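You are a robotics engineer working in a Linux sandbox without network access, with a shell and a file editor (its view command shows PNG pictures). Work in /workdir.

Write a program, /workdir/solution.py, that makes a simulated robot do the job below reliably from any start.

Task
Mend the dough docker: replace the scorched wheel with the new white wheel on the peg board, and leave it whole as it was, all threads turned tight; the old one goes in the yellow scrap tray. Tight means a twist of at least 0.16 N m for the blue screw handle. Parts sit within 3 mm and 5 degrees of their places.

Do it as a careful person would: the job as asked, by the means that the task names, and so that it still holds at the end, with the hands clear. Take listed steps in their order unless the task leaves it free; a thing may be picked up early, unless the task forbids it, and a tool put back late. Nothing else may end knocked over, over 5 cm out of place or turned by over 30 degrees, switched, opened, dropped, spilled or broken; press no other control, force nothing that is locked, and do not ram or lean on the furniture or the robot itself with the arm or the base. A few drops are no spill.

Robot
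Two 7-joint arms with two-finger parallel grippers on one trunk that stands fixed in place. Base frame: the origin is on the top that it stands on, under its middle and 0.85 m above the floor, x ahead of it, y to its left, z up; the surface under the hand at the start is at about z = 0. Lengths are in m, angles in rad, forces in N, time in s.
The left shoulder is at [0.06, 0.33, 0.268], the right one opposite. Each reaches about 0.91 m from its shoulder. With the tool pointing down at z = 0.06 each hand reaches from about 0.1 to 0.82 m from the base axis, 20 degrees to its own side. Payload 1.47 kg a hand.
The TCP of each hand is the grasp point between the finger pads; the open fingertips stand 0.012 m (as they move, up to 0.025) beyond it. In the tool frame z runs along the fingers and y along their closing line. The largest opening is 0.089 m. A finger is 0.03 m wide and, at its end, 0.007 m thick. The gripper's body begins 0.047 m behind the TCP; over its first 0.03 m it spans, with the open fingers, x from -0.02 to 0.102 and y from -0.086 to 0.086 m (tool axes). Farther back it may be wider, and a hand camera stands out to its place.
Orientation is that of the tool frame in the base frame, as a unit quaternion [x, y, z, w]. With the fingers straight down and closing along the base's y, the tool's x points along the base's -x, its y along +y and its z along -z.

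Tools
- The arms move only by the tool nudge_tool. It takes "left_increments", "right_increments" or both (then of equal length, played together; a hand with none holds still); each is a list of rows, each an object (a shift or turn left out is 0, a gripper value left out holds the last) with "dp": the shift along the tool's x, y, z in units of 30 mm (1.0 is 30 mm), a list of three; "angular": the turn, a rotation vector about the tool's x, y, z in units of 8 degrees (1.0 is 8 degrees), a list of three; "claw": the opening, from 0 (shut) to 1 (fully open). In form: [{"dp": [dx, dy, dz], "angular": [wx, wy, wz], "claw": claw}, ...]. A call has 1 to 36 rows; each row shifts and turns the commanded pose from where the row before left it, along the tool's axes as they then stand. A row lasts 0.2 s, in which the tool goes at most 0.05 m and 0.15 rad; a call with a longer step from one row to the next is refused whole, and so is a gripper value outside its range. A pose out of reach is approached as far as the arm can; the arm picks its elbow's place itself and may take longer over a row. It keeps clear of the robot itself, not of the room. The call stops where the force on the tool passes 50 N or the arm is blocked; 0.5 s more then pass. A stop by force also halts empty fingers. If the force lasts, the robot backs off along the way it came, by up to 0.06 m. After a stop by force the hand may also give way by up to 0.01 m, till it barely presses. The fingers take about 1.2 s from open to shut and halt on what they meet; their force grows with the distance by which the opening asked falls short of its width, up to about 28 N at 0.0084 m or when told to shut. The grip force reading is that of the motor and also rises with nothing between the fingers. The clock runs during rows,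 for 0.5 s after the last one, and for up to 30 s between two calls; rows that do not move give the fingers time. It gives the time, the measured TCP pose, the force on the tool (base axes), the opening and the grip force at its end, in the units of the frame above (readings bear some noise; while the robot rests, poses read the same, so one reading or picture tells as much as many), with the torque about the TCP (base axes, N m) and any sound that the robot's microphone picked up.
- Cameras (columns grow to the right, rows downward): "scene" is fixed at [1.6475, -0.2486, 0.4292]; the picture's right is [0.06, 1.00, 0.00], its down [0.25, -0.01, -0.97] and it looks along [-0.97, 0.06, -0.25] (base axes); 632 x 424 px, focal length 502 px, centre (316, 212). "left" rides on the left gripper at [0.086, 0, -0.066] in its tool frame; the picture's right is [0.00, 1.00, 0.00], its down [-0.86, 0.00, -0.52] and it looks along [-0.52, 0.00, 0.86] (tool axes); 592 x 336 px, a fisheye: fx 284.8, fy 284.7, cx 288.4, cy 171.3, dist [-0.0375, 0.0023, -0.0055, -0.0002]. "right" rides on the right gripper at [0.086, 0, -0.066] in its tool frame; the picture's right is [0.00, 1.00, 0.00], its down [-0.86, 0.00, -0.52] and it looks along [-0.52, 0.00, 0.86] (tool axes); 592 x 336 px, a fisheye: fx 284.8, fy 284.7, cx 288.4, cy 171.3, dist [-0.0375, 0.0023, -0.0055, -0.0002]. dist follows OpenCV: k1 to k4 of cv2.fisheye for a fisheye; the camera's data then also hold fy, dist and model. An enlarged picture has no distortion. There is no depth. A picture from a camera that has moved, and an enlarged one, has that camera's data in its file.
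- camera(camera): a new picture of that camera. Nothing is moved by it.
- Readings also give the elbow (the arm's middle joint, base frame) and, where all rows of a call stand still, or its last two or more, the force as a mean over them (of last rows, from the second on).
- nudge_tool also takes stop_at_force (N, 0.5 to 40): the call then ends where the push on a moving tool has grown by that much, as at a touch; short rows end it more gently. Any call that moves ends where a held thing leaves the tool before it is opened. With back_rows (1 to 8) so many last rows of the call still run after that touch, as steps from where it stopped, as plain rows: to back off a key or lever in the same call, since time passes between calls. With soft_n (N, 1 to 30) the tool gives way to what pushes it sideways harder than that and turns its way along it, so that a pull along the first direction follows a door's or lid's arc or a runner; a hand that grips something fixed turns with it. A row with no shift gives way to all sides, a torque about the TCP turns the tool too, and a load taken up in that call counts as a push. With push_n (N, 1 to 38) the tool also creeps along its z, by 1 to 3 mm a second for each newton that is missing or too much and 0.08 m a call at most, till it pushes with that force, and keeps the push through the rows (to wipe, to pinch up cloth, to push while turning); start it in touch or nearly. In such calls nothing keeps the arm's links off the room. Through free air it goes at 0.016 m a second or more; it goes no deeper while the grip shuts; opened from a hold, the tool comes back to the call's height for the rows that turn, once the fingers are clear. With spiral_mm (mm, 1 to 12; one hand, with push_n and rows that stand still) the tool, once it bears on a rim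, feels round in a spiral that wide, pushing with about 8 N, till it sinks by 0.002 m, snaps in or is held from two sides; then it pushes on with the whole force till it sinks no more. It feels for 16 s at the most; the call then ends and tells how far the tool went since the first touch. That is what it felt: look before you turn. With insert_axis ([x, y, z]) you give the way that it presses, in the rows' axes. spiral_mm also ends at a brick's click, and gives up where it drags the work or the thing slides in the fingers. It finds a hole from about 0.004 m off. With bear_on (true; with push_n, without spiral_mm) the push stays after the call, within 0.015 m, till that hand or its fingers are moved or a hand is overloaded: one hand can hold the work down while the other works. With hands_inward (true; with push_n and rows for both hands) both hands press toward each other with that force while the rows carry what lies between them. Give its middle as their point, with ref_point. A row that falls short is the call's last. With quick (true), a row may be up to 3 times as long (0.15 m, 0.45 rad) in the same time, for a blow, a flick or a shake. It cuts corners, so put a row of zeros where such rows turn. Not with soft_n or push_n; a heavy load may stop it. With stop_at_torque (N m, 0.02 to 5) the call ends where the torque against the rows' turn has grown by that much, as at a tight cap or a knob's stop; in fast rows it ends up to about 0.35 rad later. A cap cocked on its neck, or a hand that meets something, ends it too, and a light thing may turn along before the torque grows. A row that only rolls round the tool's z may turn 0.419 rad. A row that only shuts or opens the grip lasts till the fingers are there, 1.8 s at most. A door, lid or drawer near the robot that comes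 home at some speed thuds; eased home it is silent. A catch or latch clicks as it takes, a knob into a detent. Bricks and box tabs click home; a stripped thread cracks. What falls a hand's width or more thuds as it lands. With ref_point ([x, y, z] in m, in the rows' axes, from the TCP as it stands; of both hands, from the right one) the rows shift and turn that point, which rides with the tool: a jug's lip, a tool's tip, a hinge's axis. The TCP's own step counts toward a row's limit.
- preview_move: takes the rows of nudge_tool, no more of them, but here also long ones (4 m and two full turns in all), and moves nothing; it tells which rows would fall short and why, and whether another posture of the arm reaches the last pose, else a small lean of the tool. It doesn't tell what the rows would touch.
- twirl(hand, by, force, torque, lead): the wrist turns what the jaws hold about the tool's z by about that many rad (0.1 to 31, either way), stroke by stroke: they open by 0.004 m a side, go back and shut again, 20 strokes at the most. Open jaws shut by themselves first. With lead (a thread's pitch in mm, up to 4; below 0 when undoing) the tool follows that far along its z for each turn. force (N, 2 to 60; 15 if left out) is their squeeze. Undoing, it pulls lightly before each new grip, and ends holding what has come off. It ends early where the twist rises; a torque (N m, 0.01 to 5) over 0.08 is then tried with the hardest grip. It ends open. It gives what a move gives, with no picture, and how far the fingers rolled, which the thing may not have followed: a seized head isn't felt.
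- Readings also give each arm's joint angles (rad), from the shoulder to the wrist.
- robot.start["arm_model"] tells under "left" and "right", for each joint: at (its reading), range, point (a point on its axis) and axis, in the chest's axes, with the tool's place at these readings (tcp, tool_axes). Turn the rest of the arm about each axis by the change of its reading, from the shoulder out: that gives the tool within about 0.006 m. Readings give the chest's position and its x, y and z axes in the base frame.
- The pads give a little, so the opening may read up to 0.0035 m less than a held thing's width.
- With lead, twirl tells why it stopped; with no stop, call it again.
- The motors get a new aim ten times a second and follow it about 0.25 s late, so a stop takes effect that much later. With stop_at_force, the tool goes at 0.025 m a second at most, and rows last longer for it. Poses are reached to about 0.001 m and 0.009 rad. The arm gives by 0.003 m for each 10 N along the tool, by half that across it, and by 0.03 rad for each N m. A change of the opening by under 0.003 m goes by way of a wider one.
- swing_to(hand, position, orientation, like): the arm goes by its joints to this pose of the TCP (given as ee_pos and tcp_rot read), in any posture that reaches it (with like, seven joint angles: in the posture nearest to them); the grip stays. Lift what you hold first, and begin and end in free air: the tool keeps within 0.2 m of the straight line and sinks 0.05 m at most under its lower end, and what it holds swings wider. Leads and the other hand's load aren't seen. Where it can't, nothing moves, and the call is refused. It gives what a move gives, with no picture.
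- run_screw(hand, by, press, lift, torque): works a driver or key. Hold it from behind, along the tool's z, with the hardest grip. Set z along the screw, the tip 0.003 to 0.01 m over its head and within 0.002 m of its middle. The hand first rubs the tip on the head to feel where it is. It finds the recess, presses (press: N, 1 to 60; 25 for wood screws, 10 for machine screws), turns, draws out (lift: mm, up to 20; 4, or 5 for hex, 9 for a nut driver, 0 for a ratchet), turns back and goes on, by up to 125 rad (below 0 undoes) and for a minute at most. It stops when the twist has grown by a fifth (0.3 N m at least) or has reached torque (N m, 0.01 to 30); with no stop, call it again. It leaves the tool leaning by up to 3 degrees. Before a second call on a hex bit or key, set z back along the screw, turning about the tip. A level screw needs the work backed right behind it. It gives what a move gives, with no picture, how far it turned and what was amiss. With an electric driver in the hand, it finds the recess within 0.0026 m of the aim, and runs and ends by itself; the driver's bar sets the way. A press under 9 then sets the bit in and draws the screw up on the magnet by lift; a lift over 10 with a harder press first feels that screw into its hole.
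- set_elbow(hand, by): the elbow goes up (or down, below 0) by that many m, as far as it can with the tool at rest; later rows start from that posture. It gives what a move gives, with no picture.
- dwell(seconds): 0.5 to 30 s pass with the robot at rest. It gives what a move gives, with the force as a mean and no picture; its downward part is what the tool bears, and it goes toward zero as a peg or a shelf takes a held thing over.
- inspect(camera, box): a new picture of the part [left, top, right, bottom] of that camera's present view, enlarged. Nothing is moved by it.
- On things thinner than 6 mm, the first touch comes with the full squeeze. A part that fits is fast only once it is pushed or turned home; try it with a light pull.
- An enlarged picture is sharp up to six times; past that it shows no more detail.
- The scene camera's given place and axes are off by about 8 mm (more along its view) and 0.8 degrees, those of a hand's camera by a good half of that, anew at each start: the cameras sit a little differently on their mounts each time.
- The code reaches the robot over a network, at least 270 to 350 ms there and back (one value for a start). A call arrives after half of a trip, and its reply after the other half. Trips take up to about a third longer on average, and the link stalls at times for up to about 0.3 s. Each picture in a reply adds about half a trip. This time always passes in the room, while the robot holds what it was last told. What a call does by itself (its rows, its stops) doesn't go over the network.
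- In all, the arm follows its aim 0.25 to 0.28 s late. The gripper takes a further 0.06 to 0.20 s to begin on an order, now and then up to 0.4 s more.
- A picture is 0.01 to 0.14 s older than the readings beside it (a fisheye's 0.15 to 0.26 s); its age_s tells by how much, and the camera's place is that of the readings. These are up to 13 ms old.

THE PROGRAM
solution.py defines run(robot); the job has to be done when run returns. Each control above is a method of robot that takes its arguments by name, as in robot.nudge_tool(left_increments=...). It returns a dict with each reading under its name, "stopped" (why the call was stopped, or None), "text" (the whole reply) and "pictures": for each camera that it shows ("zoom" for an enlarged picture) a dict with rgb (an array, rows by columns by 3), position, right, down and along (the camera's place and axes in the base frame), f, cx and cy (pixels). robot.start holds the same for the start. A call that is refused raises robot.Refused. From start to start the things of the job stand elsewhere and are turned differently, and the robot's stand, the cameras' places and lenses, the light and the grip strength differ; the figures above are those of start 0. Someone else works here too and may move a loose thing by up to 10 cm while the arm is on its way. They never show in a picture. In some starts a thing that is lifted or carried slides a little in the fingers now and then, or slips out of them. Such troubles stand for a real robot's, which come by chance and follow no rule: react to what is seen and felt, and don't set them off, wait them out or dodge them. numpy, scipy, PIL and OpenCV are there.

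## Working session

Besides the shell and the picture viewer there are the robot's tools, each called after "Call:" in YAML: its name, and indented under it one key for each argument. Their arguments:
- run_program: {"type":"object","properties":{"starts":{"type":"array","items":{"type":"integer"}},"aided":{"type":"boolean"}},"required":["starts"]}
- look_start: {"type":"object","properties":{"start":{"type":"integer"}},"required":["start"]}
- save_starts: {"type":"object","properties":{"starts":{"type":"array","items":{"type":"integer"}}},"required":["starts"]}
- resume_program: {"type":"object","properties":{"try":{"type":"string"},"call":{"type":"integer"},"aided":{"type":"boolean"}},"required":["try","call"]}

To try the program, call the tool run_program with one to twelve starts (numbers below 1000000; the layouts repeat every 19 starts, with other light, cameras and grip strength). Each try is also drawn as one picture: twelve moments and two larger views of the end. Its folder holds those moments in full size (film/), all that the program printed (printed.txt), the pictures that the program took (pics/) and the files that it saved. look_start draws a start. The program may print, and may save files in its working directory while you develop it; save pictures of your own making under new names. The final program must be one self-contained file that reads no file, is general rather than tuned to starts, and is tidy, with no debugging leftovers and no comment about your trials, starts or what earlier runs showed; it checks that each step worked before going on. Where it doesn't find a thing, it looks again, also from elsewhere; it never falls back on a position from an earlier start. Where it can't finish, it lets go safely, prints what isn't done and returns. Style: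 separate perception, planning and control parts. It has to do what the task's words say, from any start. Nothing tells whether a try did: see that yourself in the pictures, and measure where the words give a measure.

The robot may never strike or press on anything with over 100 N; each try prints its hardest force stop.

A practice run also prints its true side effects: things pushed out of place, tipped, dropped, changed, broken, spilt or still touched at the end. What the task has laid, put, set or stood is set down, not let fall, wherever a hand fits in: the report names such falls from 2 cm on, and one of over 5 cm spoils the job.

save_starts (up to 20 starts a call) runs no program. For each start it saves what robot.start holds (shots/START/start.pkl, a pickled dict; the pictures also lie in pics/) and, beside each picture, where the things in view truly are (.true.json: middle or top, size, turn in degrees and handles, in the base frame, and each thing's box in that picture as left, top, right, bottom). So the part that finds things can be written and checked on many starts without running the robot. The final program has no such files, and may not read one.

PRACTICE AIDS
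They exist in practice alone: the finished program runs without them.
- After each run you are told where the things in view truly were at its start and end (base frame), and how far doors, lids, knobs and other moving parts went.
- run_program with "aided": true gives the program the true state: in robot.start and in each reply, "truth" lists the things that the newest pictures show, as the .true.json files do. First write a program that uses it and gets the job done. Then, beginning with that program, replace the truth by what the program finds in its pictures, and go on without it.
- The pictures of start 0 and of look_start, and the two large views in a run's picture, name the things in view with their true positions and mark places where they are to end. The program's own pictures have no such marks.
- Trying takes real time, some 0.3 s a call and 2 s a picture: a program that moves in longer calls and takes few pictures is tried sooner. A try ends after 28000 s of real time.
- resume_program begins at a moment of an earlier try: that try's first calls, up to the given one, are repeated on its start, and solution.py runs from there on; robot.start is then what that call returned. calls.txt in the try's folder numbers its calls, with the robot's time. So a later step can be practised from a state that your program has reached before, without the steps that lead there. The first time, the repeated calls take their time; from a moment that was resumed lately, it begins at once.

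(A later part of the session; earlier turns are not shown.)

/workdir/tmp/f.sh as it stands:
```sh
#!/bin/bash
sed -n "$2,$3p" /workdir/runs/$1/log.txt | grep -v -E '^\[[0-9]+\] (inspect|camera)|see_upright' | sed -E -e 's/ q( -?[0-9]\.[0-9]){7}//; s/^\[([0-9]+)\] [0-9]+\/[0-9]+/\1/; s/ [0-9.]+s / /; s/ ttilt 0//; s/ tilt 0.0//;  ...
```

Call:
run_program:
  starts: [72,73,74,75,76,77,78,79,80,81,82,83]
  aided: true

```text
start 72: the program ran to its end; ended at 937 s after 407 calls; force stops 0; side effects: none; picture: runs/018_start72/film.png
truly, at the start (base frame, m): white wheel middle [0.396, -0.014, 0.105], turned 135.0 degrees; red spacer middle [0.396, -0.014, 0.118], turned 135.0 degrees; white wheel middle [0.396, -0.014, 0.131], turned 135.0 degrees; red spacer middle [0.396, -0.014, 0.144], turned 135.0 degrees; white wheel middle [0.396, -0.014, 0.157], turned 135.0 degrees; red spacer middle [0.396, -0.014, 0.169], turned 135.0 degrees; white wheel middle [0.167, 0.083, 0.027], turned 119.0 degrees; red spacer middle [0.396, -0.014, 0.195], turned 135.0 degrees; white wheel middle [0.396, -0.014, 0.208], turned 135.0 degrees; steel collar middle [0.396, -0.014, 0.221], turned 135.0 degrees; blue screw handle middle [0.396, -0.014, 0.267], turned 135.0 degrees; scorched wheel middle [0.396, -0.014, 0.182], turned 135.0 degrees; docker scrap top [0.53, -0.163, 0.004], turned 135.0 degrees
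truly, at the end (base frame, m): white wheel middle [0.396, -0.014, 0.105], turned 132.0 degrees; red spacer middle [0.396, -0.014, 0.118], turned 132.0 degrees; white wheel middle [0.396, -0.014, 0.131], turned 132.0 degrees; red spacer middle [0.396, -0.014, 0.144], turned 132.0 degrees; white wheel middle [0.396, -0.014, 0.157], turned 132.0 degrees; red spacer middle [0.396, -0.014, 0.169], turned 132.0 degrees; white wheel middle [0.396, -0.015, 0.182], turned 132.0 degrees; red spacer middle [0.395, -0.014, 0.195], turned 148.0 degrees; white wheel middle [0.396, -0.015, 0.208], turned 104.0 degrees; steel collar middle [0.395, -0.015, 0.221], turned 133.0 degrees; blue screw handle middle [0.396, -0.014, 0.267], turned -50.0 degrees; scorched wheel middle [0.529, -0.162, 0.011], turned 61.0 degrees; docker scrap top [0.531, -0.163, 0.004], turned 135.0 degrees; tapered steel bowl middle [0.396, -0.481, 0.031], turned 135.0 degrees; pastry brush middle [0.198, -0.226, 0.005], turned 147.0 degrees
Trying again: the scorched wheel slipped out of the right hand.
Trying again: the white wheel slipped out of the left hand.
Trying again: the white wheel slipped out of the left hand.
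The docker is mended.
407 calls, 3238 s

start 73: the program ran to its end; ended at 825 s after 336 calls; force stops 0; side effects: docker worn was dropped, not set down; picture: runs/018_start73/film.png
truly, at the start (base frame, m): white wheel middle [0.502, -0.05, 0.105], turned 135.0 degrees; red spacer middle [0.502, -0.05, 0.118], turned 135.0 degrees; white wheel middle [0.502, -0.05, 0.131], turned 135.0 degrees; red spacer middle [0.502, -0.05, 0.144], turned 135.0 degrees; white wheel middle [0.502, -0.05, 0.157], turned 135.0 degrees; red spacer middle [0.502, -0.05, 0.169], turned 135.0 degrees; white wheel middle [0.335, 0.11, 0.027], turned 152.0 degrees; red spacer middle [0.502, -0.05, 0.195], turned 135.0 degrees; white wheel middle [0.502, -0.05, 0.208], turned 135.0 degrees; steel collar middle [0.502, -0.05, 0.221], turned 135.0 degrees; blue screw handle middle [0.502, -0.05, 0.267], turned 135.0 degrees; scorched wheel middle [0.502, -0.05, 0.182], turned 135.0 degrees; docker scrap top [0.636, -0.198, 0.004], turned 135.0 degrees; docker spindle middle [0.502, -0.05, 0.128], turned 135.0 degrees
truly, at the end (base frame, m): white wheel middle [0.502, -0.05, 0.105], turned 132.0 degrees; red spacer middle [0.502, -0.05, 0.118], turned 132.0 degrees; white wheel middle [0.502, -0.05, 0.131], turned 132.0 degrees; red spacer middle [0.502, -0.05, 0.144], turned 132.0 degrees; white wheel middle [0.502, -0.05, 0.157], turned 132.0 degrees; red spacer middle [0.502, -0.05, 0.169], turned 132.0 degrees; white wheel middle [0.503, -0.05, 0.182], turned 131.0 degrees; red spacer middle [0.502, -0.049, 0.195], turned 135.0 degrees; white wheel middle [0.502, -0.049, 0.208], turned 132.0 degrees; steel collar middle [0.502, -0.049, 0.221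], turned 124.0 degrees; blue screw handle middle [0.502, -0.05, 0.267], turned -46.0 degrees; scorched wheel middle [0.634, -0.196, 0.011], turned -120.0 degrees; docker scrap top [0.636, -0.198, 0.004], turned 135.0 degrees; pastry brush middle [0.304, -0.262, 0.005], turned 147.0 degrees
Trying again: the scorched wheel slipped out of the right hand.
Trying again: the spacer slipped out of the left hand.
The docker is mended.
336 calls, 2884 s

start 74: the program ran to its end; ended at 651 s after 212 calls; force stops 0; side effects: docker worn on the floor; docker worn was dropped, not set down; picture: runs/018_start74/film.png
truly, at the start (base frame, m): white wheel middle [0.608, 0.057, 0.105], turned 135.0 degrees; red spacer middle [0.608, 0.057, 0.118], turned 135.0 degrees; white wheel middle [0.608, 0.057, 0.131], turned 135.0 degrees; red spacer middle [0.608, 0.057, 0.144], turned 135.0 degrees; white wheel middle [0.608, 0.057, 0.157], turned 135.0 degrees; red spacer middle [0.608, 0.057, 0.169], turned 135.0 degrees; white wheel middle [0.447, 0.042, 0.027], turned 150.0 degrees; red spacer middle [0.608, 0.057, 0.195], turned 135.0 degrees; white wheel middle [0.608, 0.057, 0.208], turned 135.0 degrees; steel collar middle [0.608, 0.057, 0.221], turned 135.0 degrees; blue screw handle middle [0.608, 0.057, 0.267], turned 135.0 degrees; scorched wheel middle [0.608, 0.057, 0.182], turned 135.0 degrees; docker scrap top [0.742, -0.092, 0.004], turned 135.0 degrees
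truly, at the end (base frame, m): white wheel middle [0.608, 0.057, 0.105], turned 137.0 degrees; red spacer middle [0.608, 0.057, 0.118], turned 137.0 degrees; white wheel middle [0.608, 0.057, 0.131], turned 137.0 degrees; red spacer middle [0.608, 0.057, 0.144], turned 137.0 degrees; white wheel middle [0.608, 0.057, 0.157], turned 137.0 degrees; red spacer middle [0.608, 0.057, 0.17], turned 137.0 degrees; white wheel middle [0.447, 0.042, 0.027], turned 150.0 degrees; red spacer middle [0.331, 0.089, 0.006], turned 122.0 degrees; white wheel middle [0.521, -0.05, 0.007], turned 120.0 degrees; steel collar middle [0.442, -0.071, 0.006], turned 157.0 degrees; blue screw handle middle [0.419, 0.18, 0.037], turned -90.0 degrees; scorched wheel middle [1.938, 0.41, -0.843], turned -158.0 degrees; docker scrap top [0.743, -0.093, 0.004], turned 135.0 degrees; syrup jug middle [0.163, -0.445, 0.05], turned -25.0 degrees
Trying again: the collar slipped out of the left hand.
Trying again: the collar slipped out of the left hand.
Trying again: the scorched wheel slipped out of the right hand.
Stopped: the scorched wheel is nowhere to be seen. Not done: putting the scorched wheel in the tray; putting the new wheel and the other rings on; screwing the handle tight.
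212 calls, 2043 s

start 75: the program ran to its end; ended at 542 s after 191 calls; force stops 0; side effects: docker worn on the floor; docker worn was dropped, not set down; picture: runs/018_start75/film.png
truly, at the start (base frame, m): white wheel middle [0.467, -0.014, 0.105], turned 135.0 degrees; white wheel middle [0.467, -0.014, 0.131], turned 135.0 degrees; white wheel middle [0.467, -0.014, 0.157], turned 135.0 degrees; white wheel middle [0.336, 0.107, 0.027], turned 105.0 degrees; white wheel middle [0.467, -0.014, 0.208], turned 135.0 degrees; steel collar middle [0.467, -0.014, 0.221], turned 135.0 degrees; blue screw handle middle [0.467, -0.014, 0.267], turned 135.0 degrees; scorched wheel middle [0.467, -0.014, 0.182], turned 135.0 degrees; docker scrap top [0.601, -0.163, 0.004], turned 135.0 degrees; docker spindle middle [0.467, -0.014, 0.128], turned 135.0 degrees; peg board middle [0.336, 0.107, 0.015], turned 105.0 degrees
truly, at the end (base frame, m): white wheel middle [0.467, -0.014, 0.105], turned 136.0 degrees; red spacer middle [0.467, -0.014, 0.118], turned 136.0 degrees; white wheel middle [0.467, -0.014, 0.131], turned 136.0 degrees; red spacer middle [0.467, -0.014, 0.144], turned 136.0 degrees; white wheel middle [0.467, -0.014, 0.157], turned 136.0 degrees; red spacer middle [0.467, -0.014, 0.17], turned 136.0 degrees; white wheel middle [0.336, 0.107, 0.027], turned 105.0 degrees; red spacer middle [0.21, 0.058, 0.006], turned 120.0 degrees; white wheel middle [0.25, -0.011, 0.007], turned 120.0 degrees; steel collar middle [0.33, -0.001, 0.006], turned 121.0 degrees; blue screw handle middle [0.32, -0.12, 0.037], turned -135.0 degrees; docker scrap top [0.601, -0.163, 0.004], turned 135.0 degrees; pastry brush middle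 [0.269, -0.226, 0.005], turned 147.0 degrees
Trying again: the scorched wheel slipped out of the right hand.
Stopped: the scorched wheel is nowhere to be seen. Not done: putting the scorched wheel in the tray; putting the new wheel and the other rings on; screwing the handle tight.
191 calls, 1882 s

start 76: the program ran to its end; ended at 899 s after 367 calls; force stops 0; side effects: none; picture: runs/018_start76/film.png
truly, at the start (base frame, m): white wheel middle [0.537, -0.014, 0.105], turned 135.0 degrees; red spacer middle [0.537, -0.014, 0.118], turned 135.0 degrees; white wheel middle [0.537, -0.014, 0.131], turned 135.0 degrees; red spacer middle [0.537, -0.014, 0.144], turned 135.0 degrees; white wheel middle [0.537, -0.014, 0.157], turned 135.0 degrees; red spacer middle [0.537, -0.014, 0.169], turned 135.0 degrees; white wheel middle [0.403, 0.084, 0.027], turned 137.0 degrees; red spacer middle [0.537, -0.014, 0.195], turned 135.0 degrees; white wheel middle [0.537, -0.014, 0.208], turned 135.0 degrees; steel collar middle [0.537, -0.014, 0.221], turned 135.0 degrees; blue screw handle middle [0.537, -0.014, 0.267], turned 135.0 degrees; scorched wheel middle [0.537, -0.014, 0.182], turned 135.0 degrees; docker scrap top [0.672, -0.163, 0.004], turned 135.0 degrees; docker spindle middle [0.537, -0.014, 0.128], turned 135.0 degrees; peg board middle [0.403, 0.084, 0.015], turned 137.0 degrees
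truly, at the end (base frame, m): white wheel middle [0.537, -0.014, 0.105], turned 132.0 degrees; red spacer middle [0.537, -0.014, 0.118], turned 132.0 degrees; white wheel middle [0.537, -0.014, 0.131], turned 132.0 degrees; red spacer middle [0.537, -0.014, 0.144], turned 132.0 degrees; white wheel middle [0.537, -0.014, 0.157], turned 132.0 degrees; red spacer middle [0.537, -0.014, 0.169], turned 132.0 degrees; white wheel middle [0.538, -0.014, 0.182], turned -168.0 degrees; red spacer middle [0.538, -0.015, 0.195], turned 130.0 degrees; white wheel middle [0.538, -0.015, 0.208], turned 132.0 degrees; steel collar middle [0.538, -0.014, 0.221], turned 117.0 degrees; blue screw handle middle [0.537, -0.014, 0.267], turned -45.0 degrees; scorched wheel middle [0.674, -0.164, 0.011], turned 119.0 degrees; docker scrap top [0.676, -0.167, 0.004], turned 135.0 degrees
Trying again: the collar slipped out of the left hand.
Trying again: the scorched wheel slipped out of the right hand.
Trying again: the white wheel slipped out of the left hand.
The docker is mended.
367 calls, 3123 s

start 77: the program ran to its end; ended at 838 s after 360 calls; force stops 0; side effects: none; picture: runs/018_start77/film.png
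truly, at the start (base frame, m): white wheel middle [0.537, -0.014, 0.105], turned 135.0 degrees; red spacer middle [0.537, -0.014, 0.118], turned 135.0 degrees; white wheel middle [0.537, -0.014, 0.131], turned 135.0 degrees; red spacer middle [0.537, -0.014, 0.144], turned 135.0 degrees; white wheel middle [0.537, -0.014, 0.157], turned 135.0 degrees; red spacer middle [0.537, -0.014, 0.169], turned 135.0 degrees; white wheel middle [0.473, 0.081, 0.027], turned 124.0 degrees; red spacer middle [0.537, -0.014, 0.195], turned 135.0 degrees; white wheel middle [0.537, -0.014, 0.208], turned 135.0 degrees; steel collar middle [0.537, -0.014, 0.221], turned 135.0 degrees; blue screw handle middle [0.537, -0.014, 0.267], turned 135.0 degrees; scorched wheel middle [0.537, -0.014, 0.182], turned 135.0 degrees; docker scrap top [0.672, -0.163, 0.004], turned 135.0 degrees
truly, at the end (base frame, m): white wheel middle [0.537, -0.014, 0.105], turned 132.0 degrees; red spacer middle [0.537, -0.014, 0.118], turned 132.0 degrees; white wheel middle [0.537, -0.014, 0.131], turned 132.0 degrees; red spacer middle [0.537, -0.014, 0.144], turned 132.0 degrees; white wheel middle [0.537, -0.014, 0.157], turned 132.0 degrees; red spacer middle [0.537, -0.014, 0.169], turned 132.0 degrees; white wheel middle [0.538, -0.014, 0.182], turned 102.0 degrees; red spacer middle [0.538, -0.015, 0.195], turned 128.0 degrees; white wheel middle [0.538, -0.015, 0.208], turned 102.0 degrees; steel collar middle [0.538, -0.014, 0.221], turned 136.0 degrees; blue screw handle middle [0.537, -0.014, 0.267], turned 74.0 degrees; scorched wheel middle [0.672, -0.166, 0.011], turned -136.0 degrees; docker scrap top [0.673, -0.166, 0.004], turned 135.0 degrees
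Trying again: the scorched wheel slipped out of the right hand.
Trying again: the right hand has no stance for that.
Trying again: the spacer slipped out of the left hand.
The docker is mended.
360 calls, 2855 s

start 78: the program ran to its end; ended at 628 s after 190 calls; force stops 0; side effects: docker worn was dropped, not set down; picture: runs/018_start78/film.png
truly, at the start (base frame, m): white wheel middle [0.608, 0.057, 0.105], turned 135.0 degrees; white wheel middle [0.608, 0.057, 0.131], turned 135.0 degrees; red spacer middle [0.608, 0.057, 0.144], turned 135.0 degrees; white wheel middle [0.608, 0.057, 0.157], turned 135.0 degrees; red spacer middle [0.608, 0.057, 0.169], turned 135.0 degrees; white wheel middle [0.44, 0.122, 0.027], turned 132.0 degrees; red spacer middle [0.608, 0.057, 0.195], turned 135.0 degrees; white wheel middle [0.608, 0.057, 0.208], turned 135.0 degrees; steel collar middle [0.608, 0.057, 0.221], turned 135.0 degrees; blue screw handle middle [0.608, 0.057, 0.267], turned 135.0 degrees; scorched wheel middle [0.608, 0.057, 0.182], turned 135.0 degrees; docker scrap top [0.742, -0.092, 0.004], turned 135.0 degrees
truly, at the end (base frame, m): white wheel middle [0.608, 0.057, 0.105], turned 137.0 degrees; red spacer middle [0.608, 0.057, 0.118], turned 137.0 degrees; white wheel middle [0.608, 0.057, 0.131], turned 137.0 degrees; red spacer middle [0.608, 0.057, 0.144], turned 137.0 degrees; white wheel middle [0.608, 0.057, 0.157], turned 137.0 degrees; red spacer middle [0.608, 0.057, 0.17], turned 137.0 degrees; white wheel middle [0.44, 0.122, 0.027], turned 132.0 degrees; red spacer middle [0.41, 0.23, 0.006], turned 135.0 degrees; white wheel middle [0.54, 0.179, 0.007], turned 120.0 degrees; steel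 collar middle [0.34, 0.03, 0.006], turned 115.0 degrees; blue screw handle middle [0.451, -0.031, 0.037], turned -135.0 degrees; scorched wheel middle [0.863, -0.142, 0.027], turned 159.0 degrees; docker scrap top [0.742, -0.091, 0.004], turned 135.0 degrees; syrup jug middle [0.163, -0.445, 0.05], turned -25.0 degrees
Trying again: the scorched wheel slipped out of the right hand.
Stopped: the scorched wheel is nowhere to be seen. Not done: putting the scorched wheel in the tray; putting the new wheel and the other rings on; screwing the handle tight.
190 calls, 2059 s

start 79: the program ran to its end; ended at 890 s after 353 calls; force stops 0; side effects: docker worn was dropped, not set down; picture: runs/018_start79/film.png
truly, at the start (base frame, m): white wheel middle [0.431, 0.021, 0.105], turned 135.0 degrees; red spacer middle [0.431, 0.021, 0.118], turned 135.0 degrees; white wheel middle [0.431, 0.021, 0.131], turned 135.0 degrees; red spacer middle [0.431, 0.021, 0.144], turned 135.0 degrees; white wheel middle [0.431, 0.021, 0.157], turned 135.0 degrees; red spacer middle [0.431, 0.021, 0.169], turned 135.0 degrees; white wheel middle [0.316, 0.076, 0.027], turned 142.0 degrees; red spacer middle [0.431, 0.021, 0.195], turned 135.0 degrees; white wheel middle [0.431, 0.021, 0.208], turned 135.0 degrees; steel collar middle [0.431, 0.021, 0.221], turned 135.0 degrees; blue screw handle middle [0.431, 0.021, 0.267], turned 135.0 degrees; scorched wheel middle [0.431, 0.021, 0.182], turned 135.0 degrees; docker scrap top [0.566, -0.127, 0.004], turned 135.0 degrees; docker spindle middle [0.431, 0.021, 0.128], turned 135.0 degrees
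truly, at the end (base frame, m): white wheel middle [0.432, 0.021, 0.105], turned 132.0 degrees; red spacer middle [0.432, 0.021, 0.118], turned 132.0 degrees; white wheel middle [0.432, 0.021, 0.131], turned 132.0 degrees; red spacer middle [0.432, 0.021, 0.144], turned 132.0 degrees; white wheel middle [0.432, 0.021, 0.157], turned 132.0 degrees; red spacer middle [0.432, 0.021, 0.169], turned 132.0 degrees; white wheel middle [0.431, 0.021, 0.182], turned 132.0 degrees; red spacer middle [0.432, 0.021, 0.195], turned 132.0 degrees; white wheel middle [0.431, 0.021, 0.208], turned 104.0 degrees; steel collar middle [0.432, 0.021, 0.221], turned 103.0 degrees; blue screw handle middle [0.431, 0.021, 0.267], turned 75.0 degrees; scorched wheel middle [0.567, -0.13, 0.011], turned -155.0 degrees; docker scrap top [0.565, -0.128, 0.004], turned 135.0 degrees; tapered steel bowl middle [0.431, -0.445, 0.031], turned 135.0 degrees
Trying again: the scorched wheel slipped out of the right hand.
Trying again: the fingers met something on their way to the scorched wheel.
Trying again: the left hand has no stance for that.
Trying again: the spacer slipped out of the left hand.
The docker is mended.
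353 calls, 3129 s

start 80: the program ran to its end; ended at 463 s after 177 calls; force stops 0; side effects: docker worn was dropped, not set down; picture: runs/018_start80/film.png
truly, at the start (base frame, m): white wheel middle [0.608, 0.057, 0.105], turned 135.0 degrees; red spacer middle [0.608, 0.057, 0.118], turned 135.0 degrees; white wheel middle [0.608, 0.057, 0.131], turned 135.0 degrees; red spacer middle [0.608, 0.057, 0.144], turned 135.0 degrees; white wheel middle [0.608, 0.057, 0.157], turned 135.0 degrees; red spacer middle [0.608, 0.057, 0.169], turned 135.0 degrees; white wheel middle [0.396, 0.099, 0.027], turned 118.0 degrees; red spacer middle [0.608, 0.057, 0.195], turned 135.0 degrees; white wheel middle [0.608, 0.057, 0.208], turned 135.0 degrees; steel collar middle [0.608, 0.057, 0.221], turned 135.0 degrees; blue screw handle middle [0.608, 0.057, 0.267], turned 135.0 degrees; scorched wheel middle [0.608, 0.057, 0.182], turned 135.0 degrees; docker scrap top [0.742, -0.092, 0.004], turned 135.0 degrees
truly, at the end (base frame, m): white wheel middle [0.608, 0.056, 0.105], turned 137.0 degrees; red spacer middle [0.608, 0.056, 0.118], turned 137.0 degrees; white wheel middle [0.608, 0.056, 0.131], turned 137.0 degrees; red spacer middle [0.608, 0.056, 0.144], turned 137.0 degrees; white wheel middle [0.608, 0.056, 0.157], turned 137.0 degrees; red spacer middle [0.608, 0.056, 0.17], turned 137.0 degrees; white wheel middle [0.396, 0.099, 0.027], turned 118.0 degrees; red spacer middle [0.331, -0.01, 0.006], turned 61.0 degrees; white wheel middle [0.4, 0.209, 0.007], turned 135.0 degrees; steel collar middle [0.501, 0.15, 0.006], turned 137.0 degrees; blue screw handle middle [0.452, -0.04, 0.037], turned -135.0 degrees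; scorched wheel middle [0.81, -0.204, 0.023], turned -64.0 degrees; docker scrap top [0.743, -0.092, 0.004], turned 135.0 degrees; syrup jug middle [0.163, -0.445, 0.05], turned -25.0 degrees
Trying again: the scorched wheel slipped out of the right hand.
Stopped: the scorched wheel is nowhere to be seen. Not done: putting the scorched wheel in the tray; putting the new wheel and the other rings on; screwing the handle tight.
177 calls, 1591 s

start 81: the program ran to its end; ended at 915 s after 389 calls; force stops 0; side effects: none; picture: runs/018_start81/film.png
truly, at the start (base frame, m): white wheel middle [0.431, 0.021, 0.105], turned 135.0 degrees; red spacer middle [0.431, 0.021, 0.118], turned 135.0 degrees; white wheel middle [0.431, 0.021, 0.131], turned 135.0 degrees; red spacer middle [0.431, 0.021, 0.144], turned 135.0 degrees; white wheel middle [0.431, 0.021, 0.157], turned 135.0 degrees; red spacer middle [0.431, 0.021, 0.169], turned 135.0 degrees; white wheel middle [0.317, 0.128, 0.027], turned 116.0 degrees; red spacer middle [0.431, 0.021, 0.195], turned 135.0 degrees; white wheel middle [0.431, 0.021, 0.208], turned 135.0 degrees; steel collar middle [0.431, 0.021, 0.221], turned 135.0 degrees; blue screw handle middle [0.431, 0.021, 0.267], turned 135.0 degrees; scorched wheel middle [0.431, 0.021, 0.182], turned 135.0 degrees; docker scrap top [0.566, -0.127, 0.004], turned 135.0 degrees
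truly, at the end (base frame, m): white wheel middle [0.431, 0.021, 0.105], turned 132.0 degrees; red spacer middle [0.431, 0.021, 0.118], turned 132.0 degrees; white wheel middle [0.431, 0.021, 0.131], turned 132.0 degrees; red spacer middle [0.431, 0.021, 0.144], turned 132.0 degrees; white wheel middle [0.431, 0.021, 0.157], turned 132.0 degrees; red spacer middle [0.431, 0.021, 0.169], turned 132.0 degrees; white wheel middle [0.431, 0.022, 0.182], turned 102.0 degrees; red spacer middle [0.431, 0.022, 0.195], turned 132.0 degrees; white wheel middle [0.432, 0.021, 0.208], turned 133.0 degrees; steel collar middle [0.431, 0.021, 0.221], turned 148.0 degrees; blue screw handle middle [0.431, 0.021, 0.267], turned 15.0 degrees; scorched wheel middle [0.563, -0.125, 0.011], turned 3.0 degrees; docker scrap top [0.567, -0.128, 0.004], turned 135.0 degrees; tapered steel bowl middle [0.431, -0.445, 0.031], turned 135.0 degrees
Trying again: the handle slipped out of the left hand.
Trying again: the white wheel slipped out of the left hand.
Trying again: the scorched wheel slipped out of the right hand.
Trying again: the fingers met something on their way to the scorched wheel.
The docker is mended.
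389 calls, 3087 s

start 82: the program ran to its end; ended at 951 s after 386 calls; force stops 0; side effects: none; picture: runs/018_start82/film.png
truly, at the start (base frame, m): white wheel middle [0.467, -0.014, 0.105], turned 135.0 degrees; white wheel middle [0.467, -0.014, 0.131], turned 135.0 degrees; white wheel middle [0.467, -0.014, 0.157], turned 135.0 degrees; white wheel middle [0.281, -0.001, 0.027], turned 99.0 degrees; white wheel middle [0.467, -0.014, 0.208], turned 135.0 degrees; steel collar middle [0.467, -0.014, 0.221], turned 135.0 degrees; blue screw handle middle [0.467, -0.014, 0.267], turned 135.0 degrees; scorched wheel middle [0.467, -0.014, 0.182], turned 135.0 degrees; docker scrap top [0.601, -0.163, 0.004], turned 135.0 degrees; docker spindle middle [0.467, -0.014, 0.128], turned 135.0 degrees; peg board middle [0.281, -0.001, 0.015], turned 99.0 degrees
truly, at the end (base frame, m): white wheel middle [0.467, -0.014, 0.105], turned 132.0 degrees; red spacer middle [0.467, -0.014, 0.118], turned 132.0 degrees; white wheel middle [0.467, -0.014, 0.131], turned 132.0 degrees; red spacer middle [0.467, -0.014, 0.144], turned 132.0 degrees; white wheel middle [0.467, -0.014, 0.157], turned 132.0 degrees; red spacer middle [0.467, -0.014, 0.169], turned 132.0 degrees; white wheel middle [0.467, -0.014, 0.182], turned 102.0 degrees; red spacer middle [0.467, -0.015, 0.195], turned 129.0 degrees; white wheel middle [0.467, -0.014, 0.208], turned 132.0 degrees; steel collar middle [0.467, -0.014, 0.221], turned 132.0 degrees; blue screw handle middle [0.467, -0.014, 0.267], turned 132.0 degrees; scorched wheel middle [0.609, -0.163, 0.011], turned -21.0 degrees; docker scrap top [0.602, -0.163, 0.004], turned 134.0 degrees;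 pastry brush middle [0.269, -0.226, 0.005], turned 147.0 degrees
Trying again: the scorched wheel slipped out of the right hand.
Trying again: the scorched wheel slipped out of the right hand.
Trying again: the white wheel is not where it was.
Trying again: the white wheel has met something on its way down.
The docker is mended.
386 calls, 3364 s

start 83: the program ran to its end; ended at 895 s after 344 calls; force stops 0; side effects: none; picture: runs/018_start83/film.png
truly, at the start (base frame, m): white wheel middle [0.431, 0.021, 0.105], turned 135.0 degrees; red spacer middle [0.431, 0.021, 0.118], turned 135.0 degrees; white wheel middle [0.431, 0.021, 0.131], turned 135.0 degrees; red spacer middle [0.431, 0.021, 0.144], turned 135.0 degrees; white wheel middle [0.431, 0.021, 0.157], turned 135.0 degrees; red spacer middle [0.431, 0.021, 0.169], turned 135.0 degrees; white wheel middle [0.26, 0.209, 0.027], turned 118.0 degrees; red spacer middle [0.431, 0.021, 0.195], turned 135.0 degrees; white wheel middle [0.431, 0.021, 0.208], turned 135.0 degrees; steel collar middle [0.431, 0.021, 0.221], turned 135.0 degrees; blue screw handle middle [0.431, 0.021, 0.267], turned 135.0 degrees; scorched wheel middle [0.431, 0.021, 0.182], turned 135.0 degrees; docker scrap top [0.566, -0.127, 0.004], turned 135.0 degrees; docker spindle middle [0.431, 0.021, 0.128], turned 135.0 degrees
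truly, at the end (base frame, m): white wheel middle [0.431, 0.021, 0.105], turned 132.0 degrees; red spacer middle [0.431, 0.021, 0.118], turned 132.0 degrees; white wheel middle [0.431, 0.021, 0.131], turned 132.0 degrees; red spacer middle [0.431, 0.021, 0.144], turned 132.0 degrees; white wheel middle [0.431, 0.021, 0.157], turned 132.0 degrees; red spacer middle [0.431, 0.021, 0.169], turned 132.0 degrees; white wheel middle [0.431, 0.021, 0.182], turned 102.0 degrees; red spacer middle [0.431, 0.021, 0.195], turned 115.0 degrees; white wheel middle [0.431, 0.021, 0.208], turned 132.0 degrees; steel collar middle [0.431, 0.021, 0.221], turned 117.0 degrees; blue screw handle middle [0.431, 0.021, 0.267], turned 74.0 degrees; scorched wheel middle [0.567, -0.131, 0.011], turned 135.0 degrees; docker scrap top [0.569, -0.131, 0.004], turned 135.0 degrees; tapered steel bowl middle [0.431, -0.445, 0.031], turned 135.0 degrees
Trying again: the scorched wheel slipped out of the right hand.
Trying again: the scorched wheel slipped out of the right hand.
Trying again: the fingers met something on their way to the scorched wheel.
The docker is mended.
344 calls, 3145 s
```

```bash
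cd /workdir; cat tmp/m1.txt | grep -v "\['The docker is mended.'\]" | cut -c1-330; grep -c mended tmp/m1.txt; for s in 73 79; do echo "--- $s"; a=$(grep -n "DROP scorched" runs/018_start$s/log.txt | head -1 | cut -d: -f1); b=$(grep -n "== move white wheel" runs/018_start$s/log.txt | sed -n 2p | cut -d: -f1); tmp/f.sh 018_start$s $a $b 140 | grep -v settle.follow; done
```

```text
7 102 sim 415 calls 161 pics 49 swings 11 short 0.00 cpu 106 [('collar', [-0.05, -0.02], 54)] ['Stopped: neither hand can grip the collar. Not done: putting the new wheel and the other rings on; screwing the handle tight.']
10 105 sim 668 calls 251 pics 92 swings 14 short 0.02 cpu 91 [('scorched wheel', [0.01, -0.22], None), ('spacer', [0.07, -0.04], -73), ('spacer', [-0.04, -0.09], 129), ('collar', [-0.16, 0.01], -100), ('collar', [-0.28, -0.09], None), ('collar', [0.03, -0.05], 80)] ['Traceback (most recent call last):', '  File "/workdir/dev/src
18 113 sim 282 calls 112 pics 30 swings 9 short 0.00 cpu 20 [('scorched wheel', [0.25, -0.17], None)] ['Stopped: neither hand can grip the scorched wheel. Not done: putting the scorched wheel in the tray; putting the new wheel and the other rings on; screwing the handle tight.']
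0 114 sim 480 calls 180 pics 65 swings 11 short 0.00 cpu 52 [('handle', [-0.13, -0.05], -1), ('collar', [-0.2, -0.01], -100), ('white wheel', [-0.16, 0.02], None), ('spacer', [0.01, -0.05], None)] ['Stopped: neither hand can grip the spacer. Not done: putting the new wheel and the other rings on; screwing the handle tight.']
2 116 sim 366 calls 139 pics 44 swings 9 short 0.04 cpu 62 [('collar', [-0.31, -0.1], -1), ('white wheel', [-0.24, 0.18], None), ('spacer', [-0.23, 0.08], -26), ('scorched wheel', [0.25, -0.17], None)] ['Stopped: neither hand can grip the scorched wheel. Not done: putting the scorched wheel in the tray; putting the new wheel and
11 125 sim 343 calls 132 pics 39 swings 9 short 0.00 cpu 81 [('collar', [-0.11, -0.02], 9), ('scorched wheel', [0.04, -0.06], None), ('scorched wheel', [0.24, -0.19], None)] ['Stopped: neither hand can grip the scorched wheel. Not done: putting the scorched wheel in the tray; putting the new wheel and the other rings on; screwin
16 130 sim 339 calls 131 pics 41 swings 9 short 0.00 cpu 31 [('handle', [-0.1, -0.1], 150), ('scorched wheel', [0.23, -0.24], None)] ['Stopped: neither hand can grip the scorched wheel. Not done: putting the scorched wheel in the tray; putting the new wheel and the other rings on; screwing the handle tight.']
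2 135 sim 483 calls 182 pics 59 swings 10 short 0.00 cpu 59 [('spacer', [-0.1, -0.05], -79), ('spacer', [-0.26, 0.1], 79), ('collar', [0.01, -0.07], 26)] ['Traceback (most recent call last):', '  File "/workdir/dev/src/d_control.py", line 249, in drag', '    self.play(STILL + self.glide([replace(self.stance, p=self.pose.p + way)
28
--- 73
DROP sw at .6075 -.1803 .1387 rel 0.105 -0.131 0.139
144 r fly.follow n15 p .6156 -.1911 .1290 y-52 w .0659 f 0.2 0.3 -0.6 tz 0.00  
145 r fly.follow n3 p .6154 -.1913 .1291 y-52 w .0659 f -0.1 0.1 0.0 tz 0.02  
Trying again: the sw slipped out of the right hand.
== recover sw
146 r recover.open n1 p .6154 -.1913 .1290 y-52 w .0693 f -0.2 -0.2 -0.2 tz 0.03  
147 r rise.follow n6 p .6152 -.1922 .2052 y-52 w .0693 f -0.0 -0.2 0.4 tz -0.02  
== search sw
148 r fly.follow n8 p .6165 -.2505 .4026 y-90 p-20 w .0688 f -0.2 0.1 0.6 tz 0.00  
 see_dropped ['sw q 0.39 p .6169 -.1799 .0067 yaw 9 err -0.1 4.1 -4.3 yaw -2', 'sw q 0.39 p .6169 -.1798 .0067 tilt 0.0 yaw 14 err -0.1 4.2 
150 r fly.follow n17 p .6284 -.1989 .1180 y-60 w .0688 f -0.2 -0.1 -0.6 tz 0.02  
 see_dropped ['sw q 0.66 p .6174 -.1835 .0114 yaw 11 err 0.4 0.5 0.4 yaw 0', 'sw q 0.52 p .6174 -.1834 .0115 tilt 0.0 yaw 4 err 0.4 0.6 0.5 
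 see_any_way sw q 0.66 p .6174 -.1835 .0114 yaw 11 err 0.4 0.5 0.4 yaw 0
 shows_hole True
 spikes_present [11, 101, 161, 191, 281, 311]
 sightings ['scrap tray q 0.95 p .6363 -.1975 .0130 yaw 135 err 0.3 0.5 -0.0 yaw -0']
== make_room sw
== drag sw
153 r drag.open n1 p .6283 -.1988 .1180 y-60 w .0003 f -0.1 -0.1 0.0 tz 0.00  
154 r fly.follow n3 p .6176 -.1827 .1162 y-60 w .0003 f -0.1 0.2 0.2 tz 0.03  
 see_again sw q 0.73 p .6173 -.1835 .0115 yaw 11 err 0.3 0.5 0.5 yaw 0
156 r fly.follow n5 p .6175 -.1845 .0629 y-60 w .0003 f -0.1 -0.1 -0.2 tz -0.01  
157 r drag.feel n18 p .6167 -.1835 .0424 y-60 w .0003 f 0.9 -0.2 0.8 tz -0.03 STOP F 
158 r make_room.drag n16 p .6358 -.1969 .0422 y-59 w .0003 f -0.1 0.5 2.9 tz 0.00  
159 r rise.follow n5 p .6355 -.1975 .1166 y-60 w .0003 f -0.2 -0.0 0.3 tz 0.01  
160 r fly.follow n28 p .5780 -.1953 .1067 y180 p-20 w .0003 f 0.3 0.2 -0.3 tz 0.01  
 see_dropped ['sw q 0.66 p .6354 -.1976 .0112 yaw 11 err 0.4 0.4 0.2 yaw 0', 'sw q 0.52 p .6360 -.1974 .0060 tilt 0.0 yaw 11 err 1.0 0.6 -5.
 see_any_way sw q 0.66 p .6354 -.1976 .0112 yaw 11 err 0.4 0.4 0.2 yaw 0
 shows_hole True
 spikes_present [11, 101, 161, 191, 281, 311]
 sightings ['scrap tray q 0.88 p .6370 -.1976 .0128 yaw 135 err 1.0 0.4 -0.2 yaw -0']
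== take sw
163 r take.open n1 p .5781 -.1954 .1068 y180 p-20 w .0683 f 0.1 0.1 0.1 tz -0.01  
164 r fly.follow n20 p .6352 -.2002 .1027 y-94 w .0683 f 0.3 -0.1 -0.3 tz 0.01  
 see_again sw q 0.70 p .6356 -.1975 .0113 yaw 11 err 0.6 0.5 0.3 yaw 0
166 r fly.follow n3 p .6362 -.1972 .1037 y-94 w .0683 f 0.0 0.2 -0.0 tz 0.00  
167 r take.feel n16 p .6350 -.1964 .0287 y-94 w .0683 f 0.1 0.7 0.3 tz 0.01  
168 r fly.follow n3 p .6361 -.1977 .0282 y-94 w .0683 f -0.3 -0.1 -0.1 tz 0.00  
 see_again sw q 0.68 p .6355 -.1977 .0114 yaw 11 err 0.5 0.3 0.4 yaw -0
170 r take.grip n1 p .6361 -.1977 .0283 y-94 w .0540 f -0.0 0.0 -0.1 tz 0.00  
171 r take.feel n16 p .6356 -.1980 .1036 y-94 w .0540 f -0.5 -0.1 -0.7 tz -0.02  
== put_in_tray right
172 r fly.follow n9 p .6372 -.1971 .1024 y-45 w .0540 f 0.2 -0.0 0.0 tz -0.02  
173 r rise.follow n4 p .6360 -.1973 .1425 y-45 w .0540 f -0.1 -0.0 0.1 tz -0.01  
 sightings ['scrap tray q 0.81 p .6347 -.1960 .0121 yaw 135 err -1.3 2.0 -0.9 yaw -0']
 see_in_hand sw q 0.79 p -.0007 .0010 .0170 tilt 1.5 yaw 60 err 1.0 -0.1 0.5 yaw -0 slid -0.6 1.0 0.0
176 r fly.follow n6 p .6348 -.1964 .0622 y-45 w .0540 f 0.2 0.3 -0.5 tz -0.02  
177 r fly.follow n3 p .6334 -.1963 .0635 y-45 w .0540 f -0.1 0.1 -0.2 tz 0.00  
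178 r fly.follow n3 p .6334 -.1963 .0635 y-45 w .0540 f 0.1 0.4 -0.2 tz 0.00  
179 r fly.follow n3 p .6336 -.1963 .0623 y-45 w .0540 f -0.3 0.0 -0.1 tz 0.00  
180 r lower.feel n8 p .6338 -.1961 .0339 y-46 w .0540 f 0.6 0.6 -0.1 tz -0.02  
181 r lower.feel n11 p .6334 -.1957 .0286 y-46 w .0540 f -0.6 -0.2 -0.2 tz -0.01 STOP F 
182 r release.open n1 p .6334 -.1957 .0285 y-46 w .0614 f -0.1 -0.0 -0.1 tz 0.00  
183 r rise.follow n5 p .6336 -.1960 .1031 y-46 w .0614 f -0.4 -0.3 0.6 tz -0.03  
 see_again sw q 0.74 p .6343 -.1956 .0113 yaw 60 err 0.3 0.4 0.3 yaw -0
185 r rise.follow n4 p .6334 -.1959 .1439 y-45 w .0614 f -0.4 -0.1 0.0 tz 0.03  
 sightings ['scrap tray q 0.85 p .6339 -.1989 .0138 yaw 134 err -2.1 -0.9 0.8 yaw -1']
== move white wheel left
--- 79
DROP sw at .5427 -.1145 .1165 rel 0.112 -0.135 0.116
149 r fly.follow n11 p .5557 -.1259 .1064 y-46 w .0671 f 0.0 -0.6 -0.1 tz 0.02  ['heard: thud']
150 r fly.follow n3 p .5557 -.1261 .1056 y-46 w .0671 f 0.1 -0.1 -0.0 tz 0.01  
Trying again: the sw slipped out of the right hand.
== recover sw
151 r rise.follow n5 p .5544 -.1262 .1803 y-46 w .0671 f -0.4 0.1 0.4 tz -0.01  
== search sw
152 r fly.follow n14 p .5838 -.1777 .4039 y-60 p-20 w .0671 f -0.5 0.0 0.4 tz 0.02  
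 see_dropped ['sw q 0.33 p .5793 -.1300 .0068 yaw 1 err -3.7 3.0 -4.2 yaw 4 ttilt 180', 'sw q 0.31 p .5796 -.1311 .0066 tilt 0.0 yaw 23 err 
154 r fly.follow n17 p .5814 -.1112 .1171 y-90 p20 w .0671 f 0.1 0.1 -0.1 tz 0.00  
 see_dropped ['sw q 0.73 p .5828 -.1339 .0111 yaw 27 err -0.2 -0.9 0.1 yaw 0 ttilt 180', 'sw q 0.72 p .5828 -.1338 .0112 tilt 0.0 yaw -3 err
 see_any_way sw q 0.73 p .5828 -.1339 .0111 yaw 27 err -0.2 -0.9 0.1 yaw 0 ttilt 180
 shows_hole True
 spikes_present [27, 57, 147, 177, 237, 327]
 sightings ['scrap tray q 0.90 p .5641 -.1289 .0127 yaw 135 err -0.9 0.1 -0.3 yaw 0']
== make_room sw
== drag sw
157 r drag.open n1 p .5815 -.1112 .1173 y-90 p20 w .0001 f 0.1 -0.2 -0.0 tz -0.01  
158 r fly.follow n7 p .5864 -.1422 .1201 y-60 p15 w .0001 f -0.1 0.2 0.4 tz -0.01  
 see_again sw q 0.72 p .5827 -.1340 .0113 yaw 27 err -0.3 -1.0 0.3 yaw 0 ttilt 180
160 r fly.follow n5 p .5867 -.1419 .0657 y-60 p15 w .0001 f 0.0 0.1 -0.4 tz 0.03  
161 r drag.feel n18 p .5864 -.1406 .0438 y-60 p15 w .0001 f 0.2 0.1 0.2 tz 0.00 STOP F 
162 r make_room.drag n14 p .5692 -.1374 .0436 y-60 p15 w .0001 f 1.1 -0.4 2.8 tz -0.01  
163 r rise.follow n5 p .5680 -.1368 .1166 y-60 p15 w .0001 f -0.5 0.1 0.4 tz -0.02  
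164 r fly.follow n7 p .5639 -.1122 .1222 y-90 p20 w .0001 f -0.1 0.1 0.1 tz 0.00  
 see_dropped ['sw q 0.73 p .5646 -.1321 .0108 yaw 27 err -0.4 -1.1 -0.2 yaw -0 ttilt 180', 'sw q 0.53 p .5646 -.1321 .0108 tilt 0.0 yaw 4 er
 see_any_way sw q 0.73 p .5646 -.1321 .0108 yaw 27 err -0.4 -1.1 -0.2 yaw -0 ttilt 180
 shows_hole True
 spikes_present [27, 57, 147, 177, 237, 327]
 sightings ['scrap tray q 0.72 p .5617 -.1303 .0130 yaw 135 err -2.3 -1.3 0.0 yaw 0']
== take sw
167 r take.open n1 p .5632 -.1124 .1223 y-90 p20 w .0689 f 0.1 0.0 0.0 tz -0.01  
168 r fly.follow n9 p .5652 -.1322 .1019 y-48 w .0689 f -0.1 -0.1 0.2 tz 0.00  
 see_again sw q 0.75 p .5647 -.1321 .0111 yaw 27 err -0.3 -1.1 0.1 yaw -0 ttilt 180
170 r take.feel n15 p .5649 -.1324 .0361 y-48 w .0689 f 1.4 0.4 1.1 tz 0.01 STOP F 
Trying again: the fingers met something on their way to the sw.
== recover sw
171 r rise.follow n6 p .5641 -.1333 .1115 y-48 w .0689 f 0.2 0.2 0.1 tz 0.01  
== take sw
172 r fly.follow n7 p .5652 -.1299 .1027 y-78 w .0689 f 0.4 0.1 -0.2 tz 0.00  
 see_again sw q 0.69 p .5654 -.1318 .0113 yaw 27 err -0.6 -0.8 0.3 yaw -0 ttilt 180
174 r fly.follow n7 p .5658 -.1326 .1063 y-108 p15 w .0689 f -0.1 0.0 0.2 tz 0.00  
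 see_again sw q 0.70 p .5653 -.1318 .0112 yaw 27 err -0.7 -0.8 0.2 yaw -0 ttilt 180
176 r take.feel n15 p .5648 -.1315 .0316 y-108 p15 w .0689 f -0.7 -0.3 0.4 tz 0.00  
177 r fly.follow n3 p .5657 -.1322 .0323 y-108 p15 w .0689 f -0.0 0.1 -0.5 tz -0.04  
178 r fly.follow n3 p .5653 -.1311 .0311 y-108 p15 w .0689 f -0.2 0.2 0.1 tz -0.01  
179 r fly.follow n3 p .5658 -.1325 .0312 y-108 p15 w .0689 f -0.2 -0.0 -0.1 tz 0.02  
180 r fly.follow n3 p .5656 -.1314 .0314 y-108 p15 w .0689 f -0.0 0.1 -0.3 tz -0.03  
 see_again sw q 0.74 p .5651 -.1324 .0111 yaw 27 err -0.9 -1.4 0.1 yaw -0 ttilt 180
182 r take.grip n1 p .5665 -.1304 .0347 y-108 p15 w .0472 f 0.1 0.5 3.3 tz 0.03  
183 r take.feel n15 p .5658 -.1323 .1030 y-108 p15 w .0472 f 0.0 0.2 0.3 tz 0.00  
== put_in_tray right
184 r fly.follow n11 p .5593 -.1283 .1091 y-45 p15 w .0472 f 0.1 0.0 -0.0 tz -0.03  
185 r rise.follow n4 p .5585 -.1286 .1494 y-45 p15 w .0472 f -0.3 0.2 0.2 tz -0.02  
 sightings ['scrap tray q 0.95 p .5648 -.1295 .0123 yaw 135 err -0.2 -1.5 -0.7 yaw 0']
 see_in_hand sw q 0.75 p .0041 .0028 .0225 tilt 2.4 yaw 87 err 0.1 -0.9 0.2 yaw 1 ttilt 178 slid 0.4 2.8 -0.9
188 r fly.follow n7 p .5593 -.1265 .0682 y-45 p25 w .0472 f 0.1 0.3 -0.5 tz -0.02  
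189 r fly.follow n3 p .5586 -.1277 .0684 y-45 p25 w .0472 f 0.2 0.1 -0.2 tz -0.04  
190 r lower.feel n8 p .5586 -.1275 .0384 y-45 p25 w .0472 f 1.1 -0.5 -0.3 tz -0.03  
191 r lower.feel n11 p .5602 -.1280 .0360 y-45 p25 w .0472 f -0.2 0.0 0.3 tz 0.00 STOP F 
192 r release.open n1 p .5593 -.1271 .0358 y-45 p25 w .0535 f -0.0 0.3 0.2 tz -0.04  
193 r rise.follow n5 p .5578 -.1261 .1114 y-45 p25 w .0535 f 0.2 -0.2 0.0 tz 0.02  
 see_again sw q 0.80 p .5665 -.1310 .0111 yaw 85 err -0.5 -1.0 0.1 yaw 0 ttilt 180
195 r rise.follow n4 p .5585 -.1256 .1518 y-45 p25 w .0535 f -0.0 0.1 0.0 tz 0.03  
 sightings ['scrap tray q 0.77 p .5649 -.1294 .0125 yaw 135 err -0.1 -1.4 -0.5 yaw 0']
== move white wheel left
```

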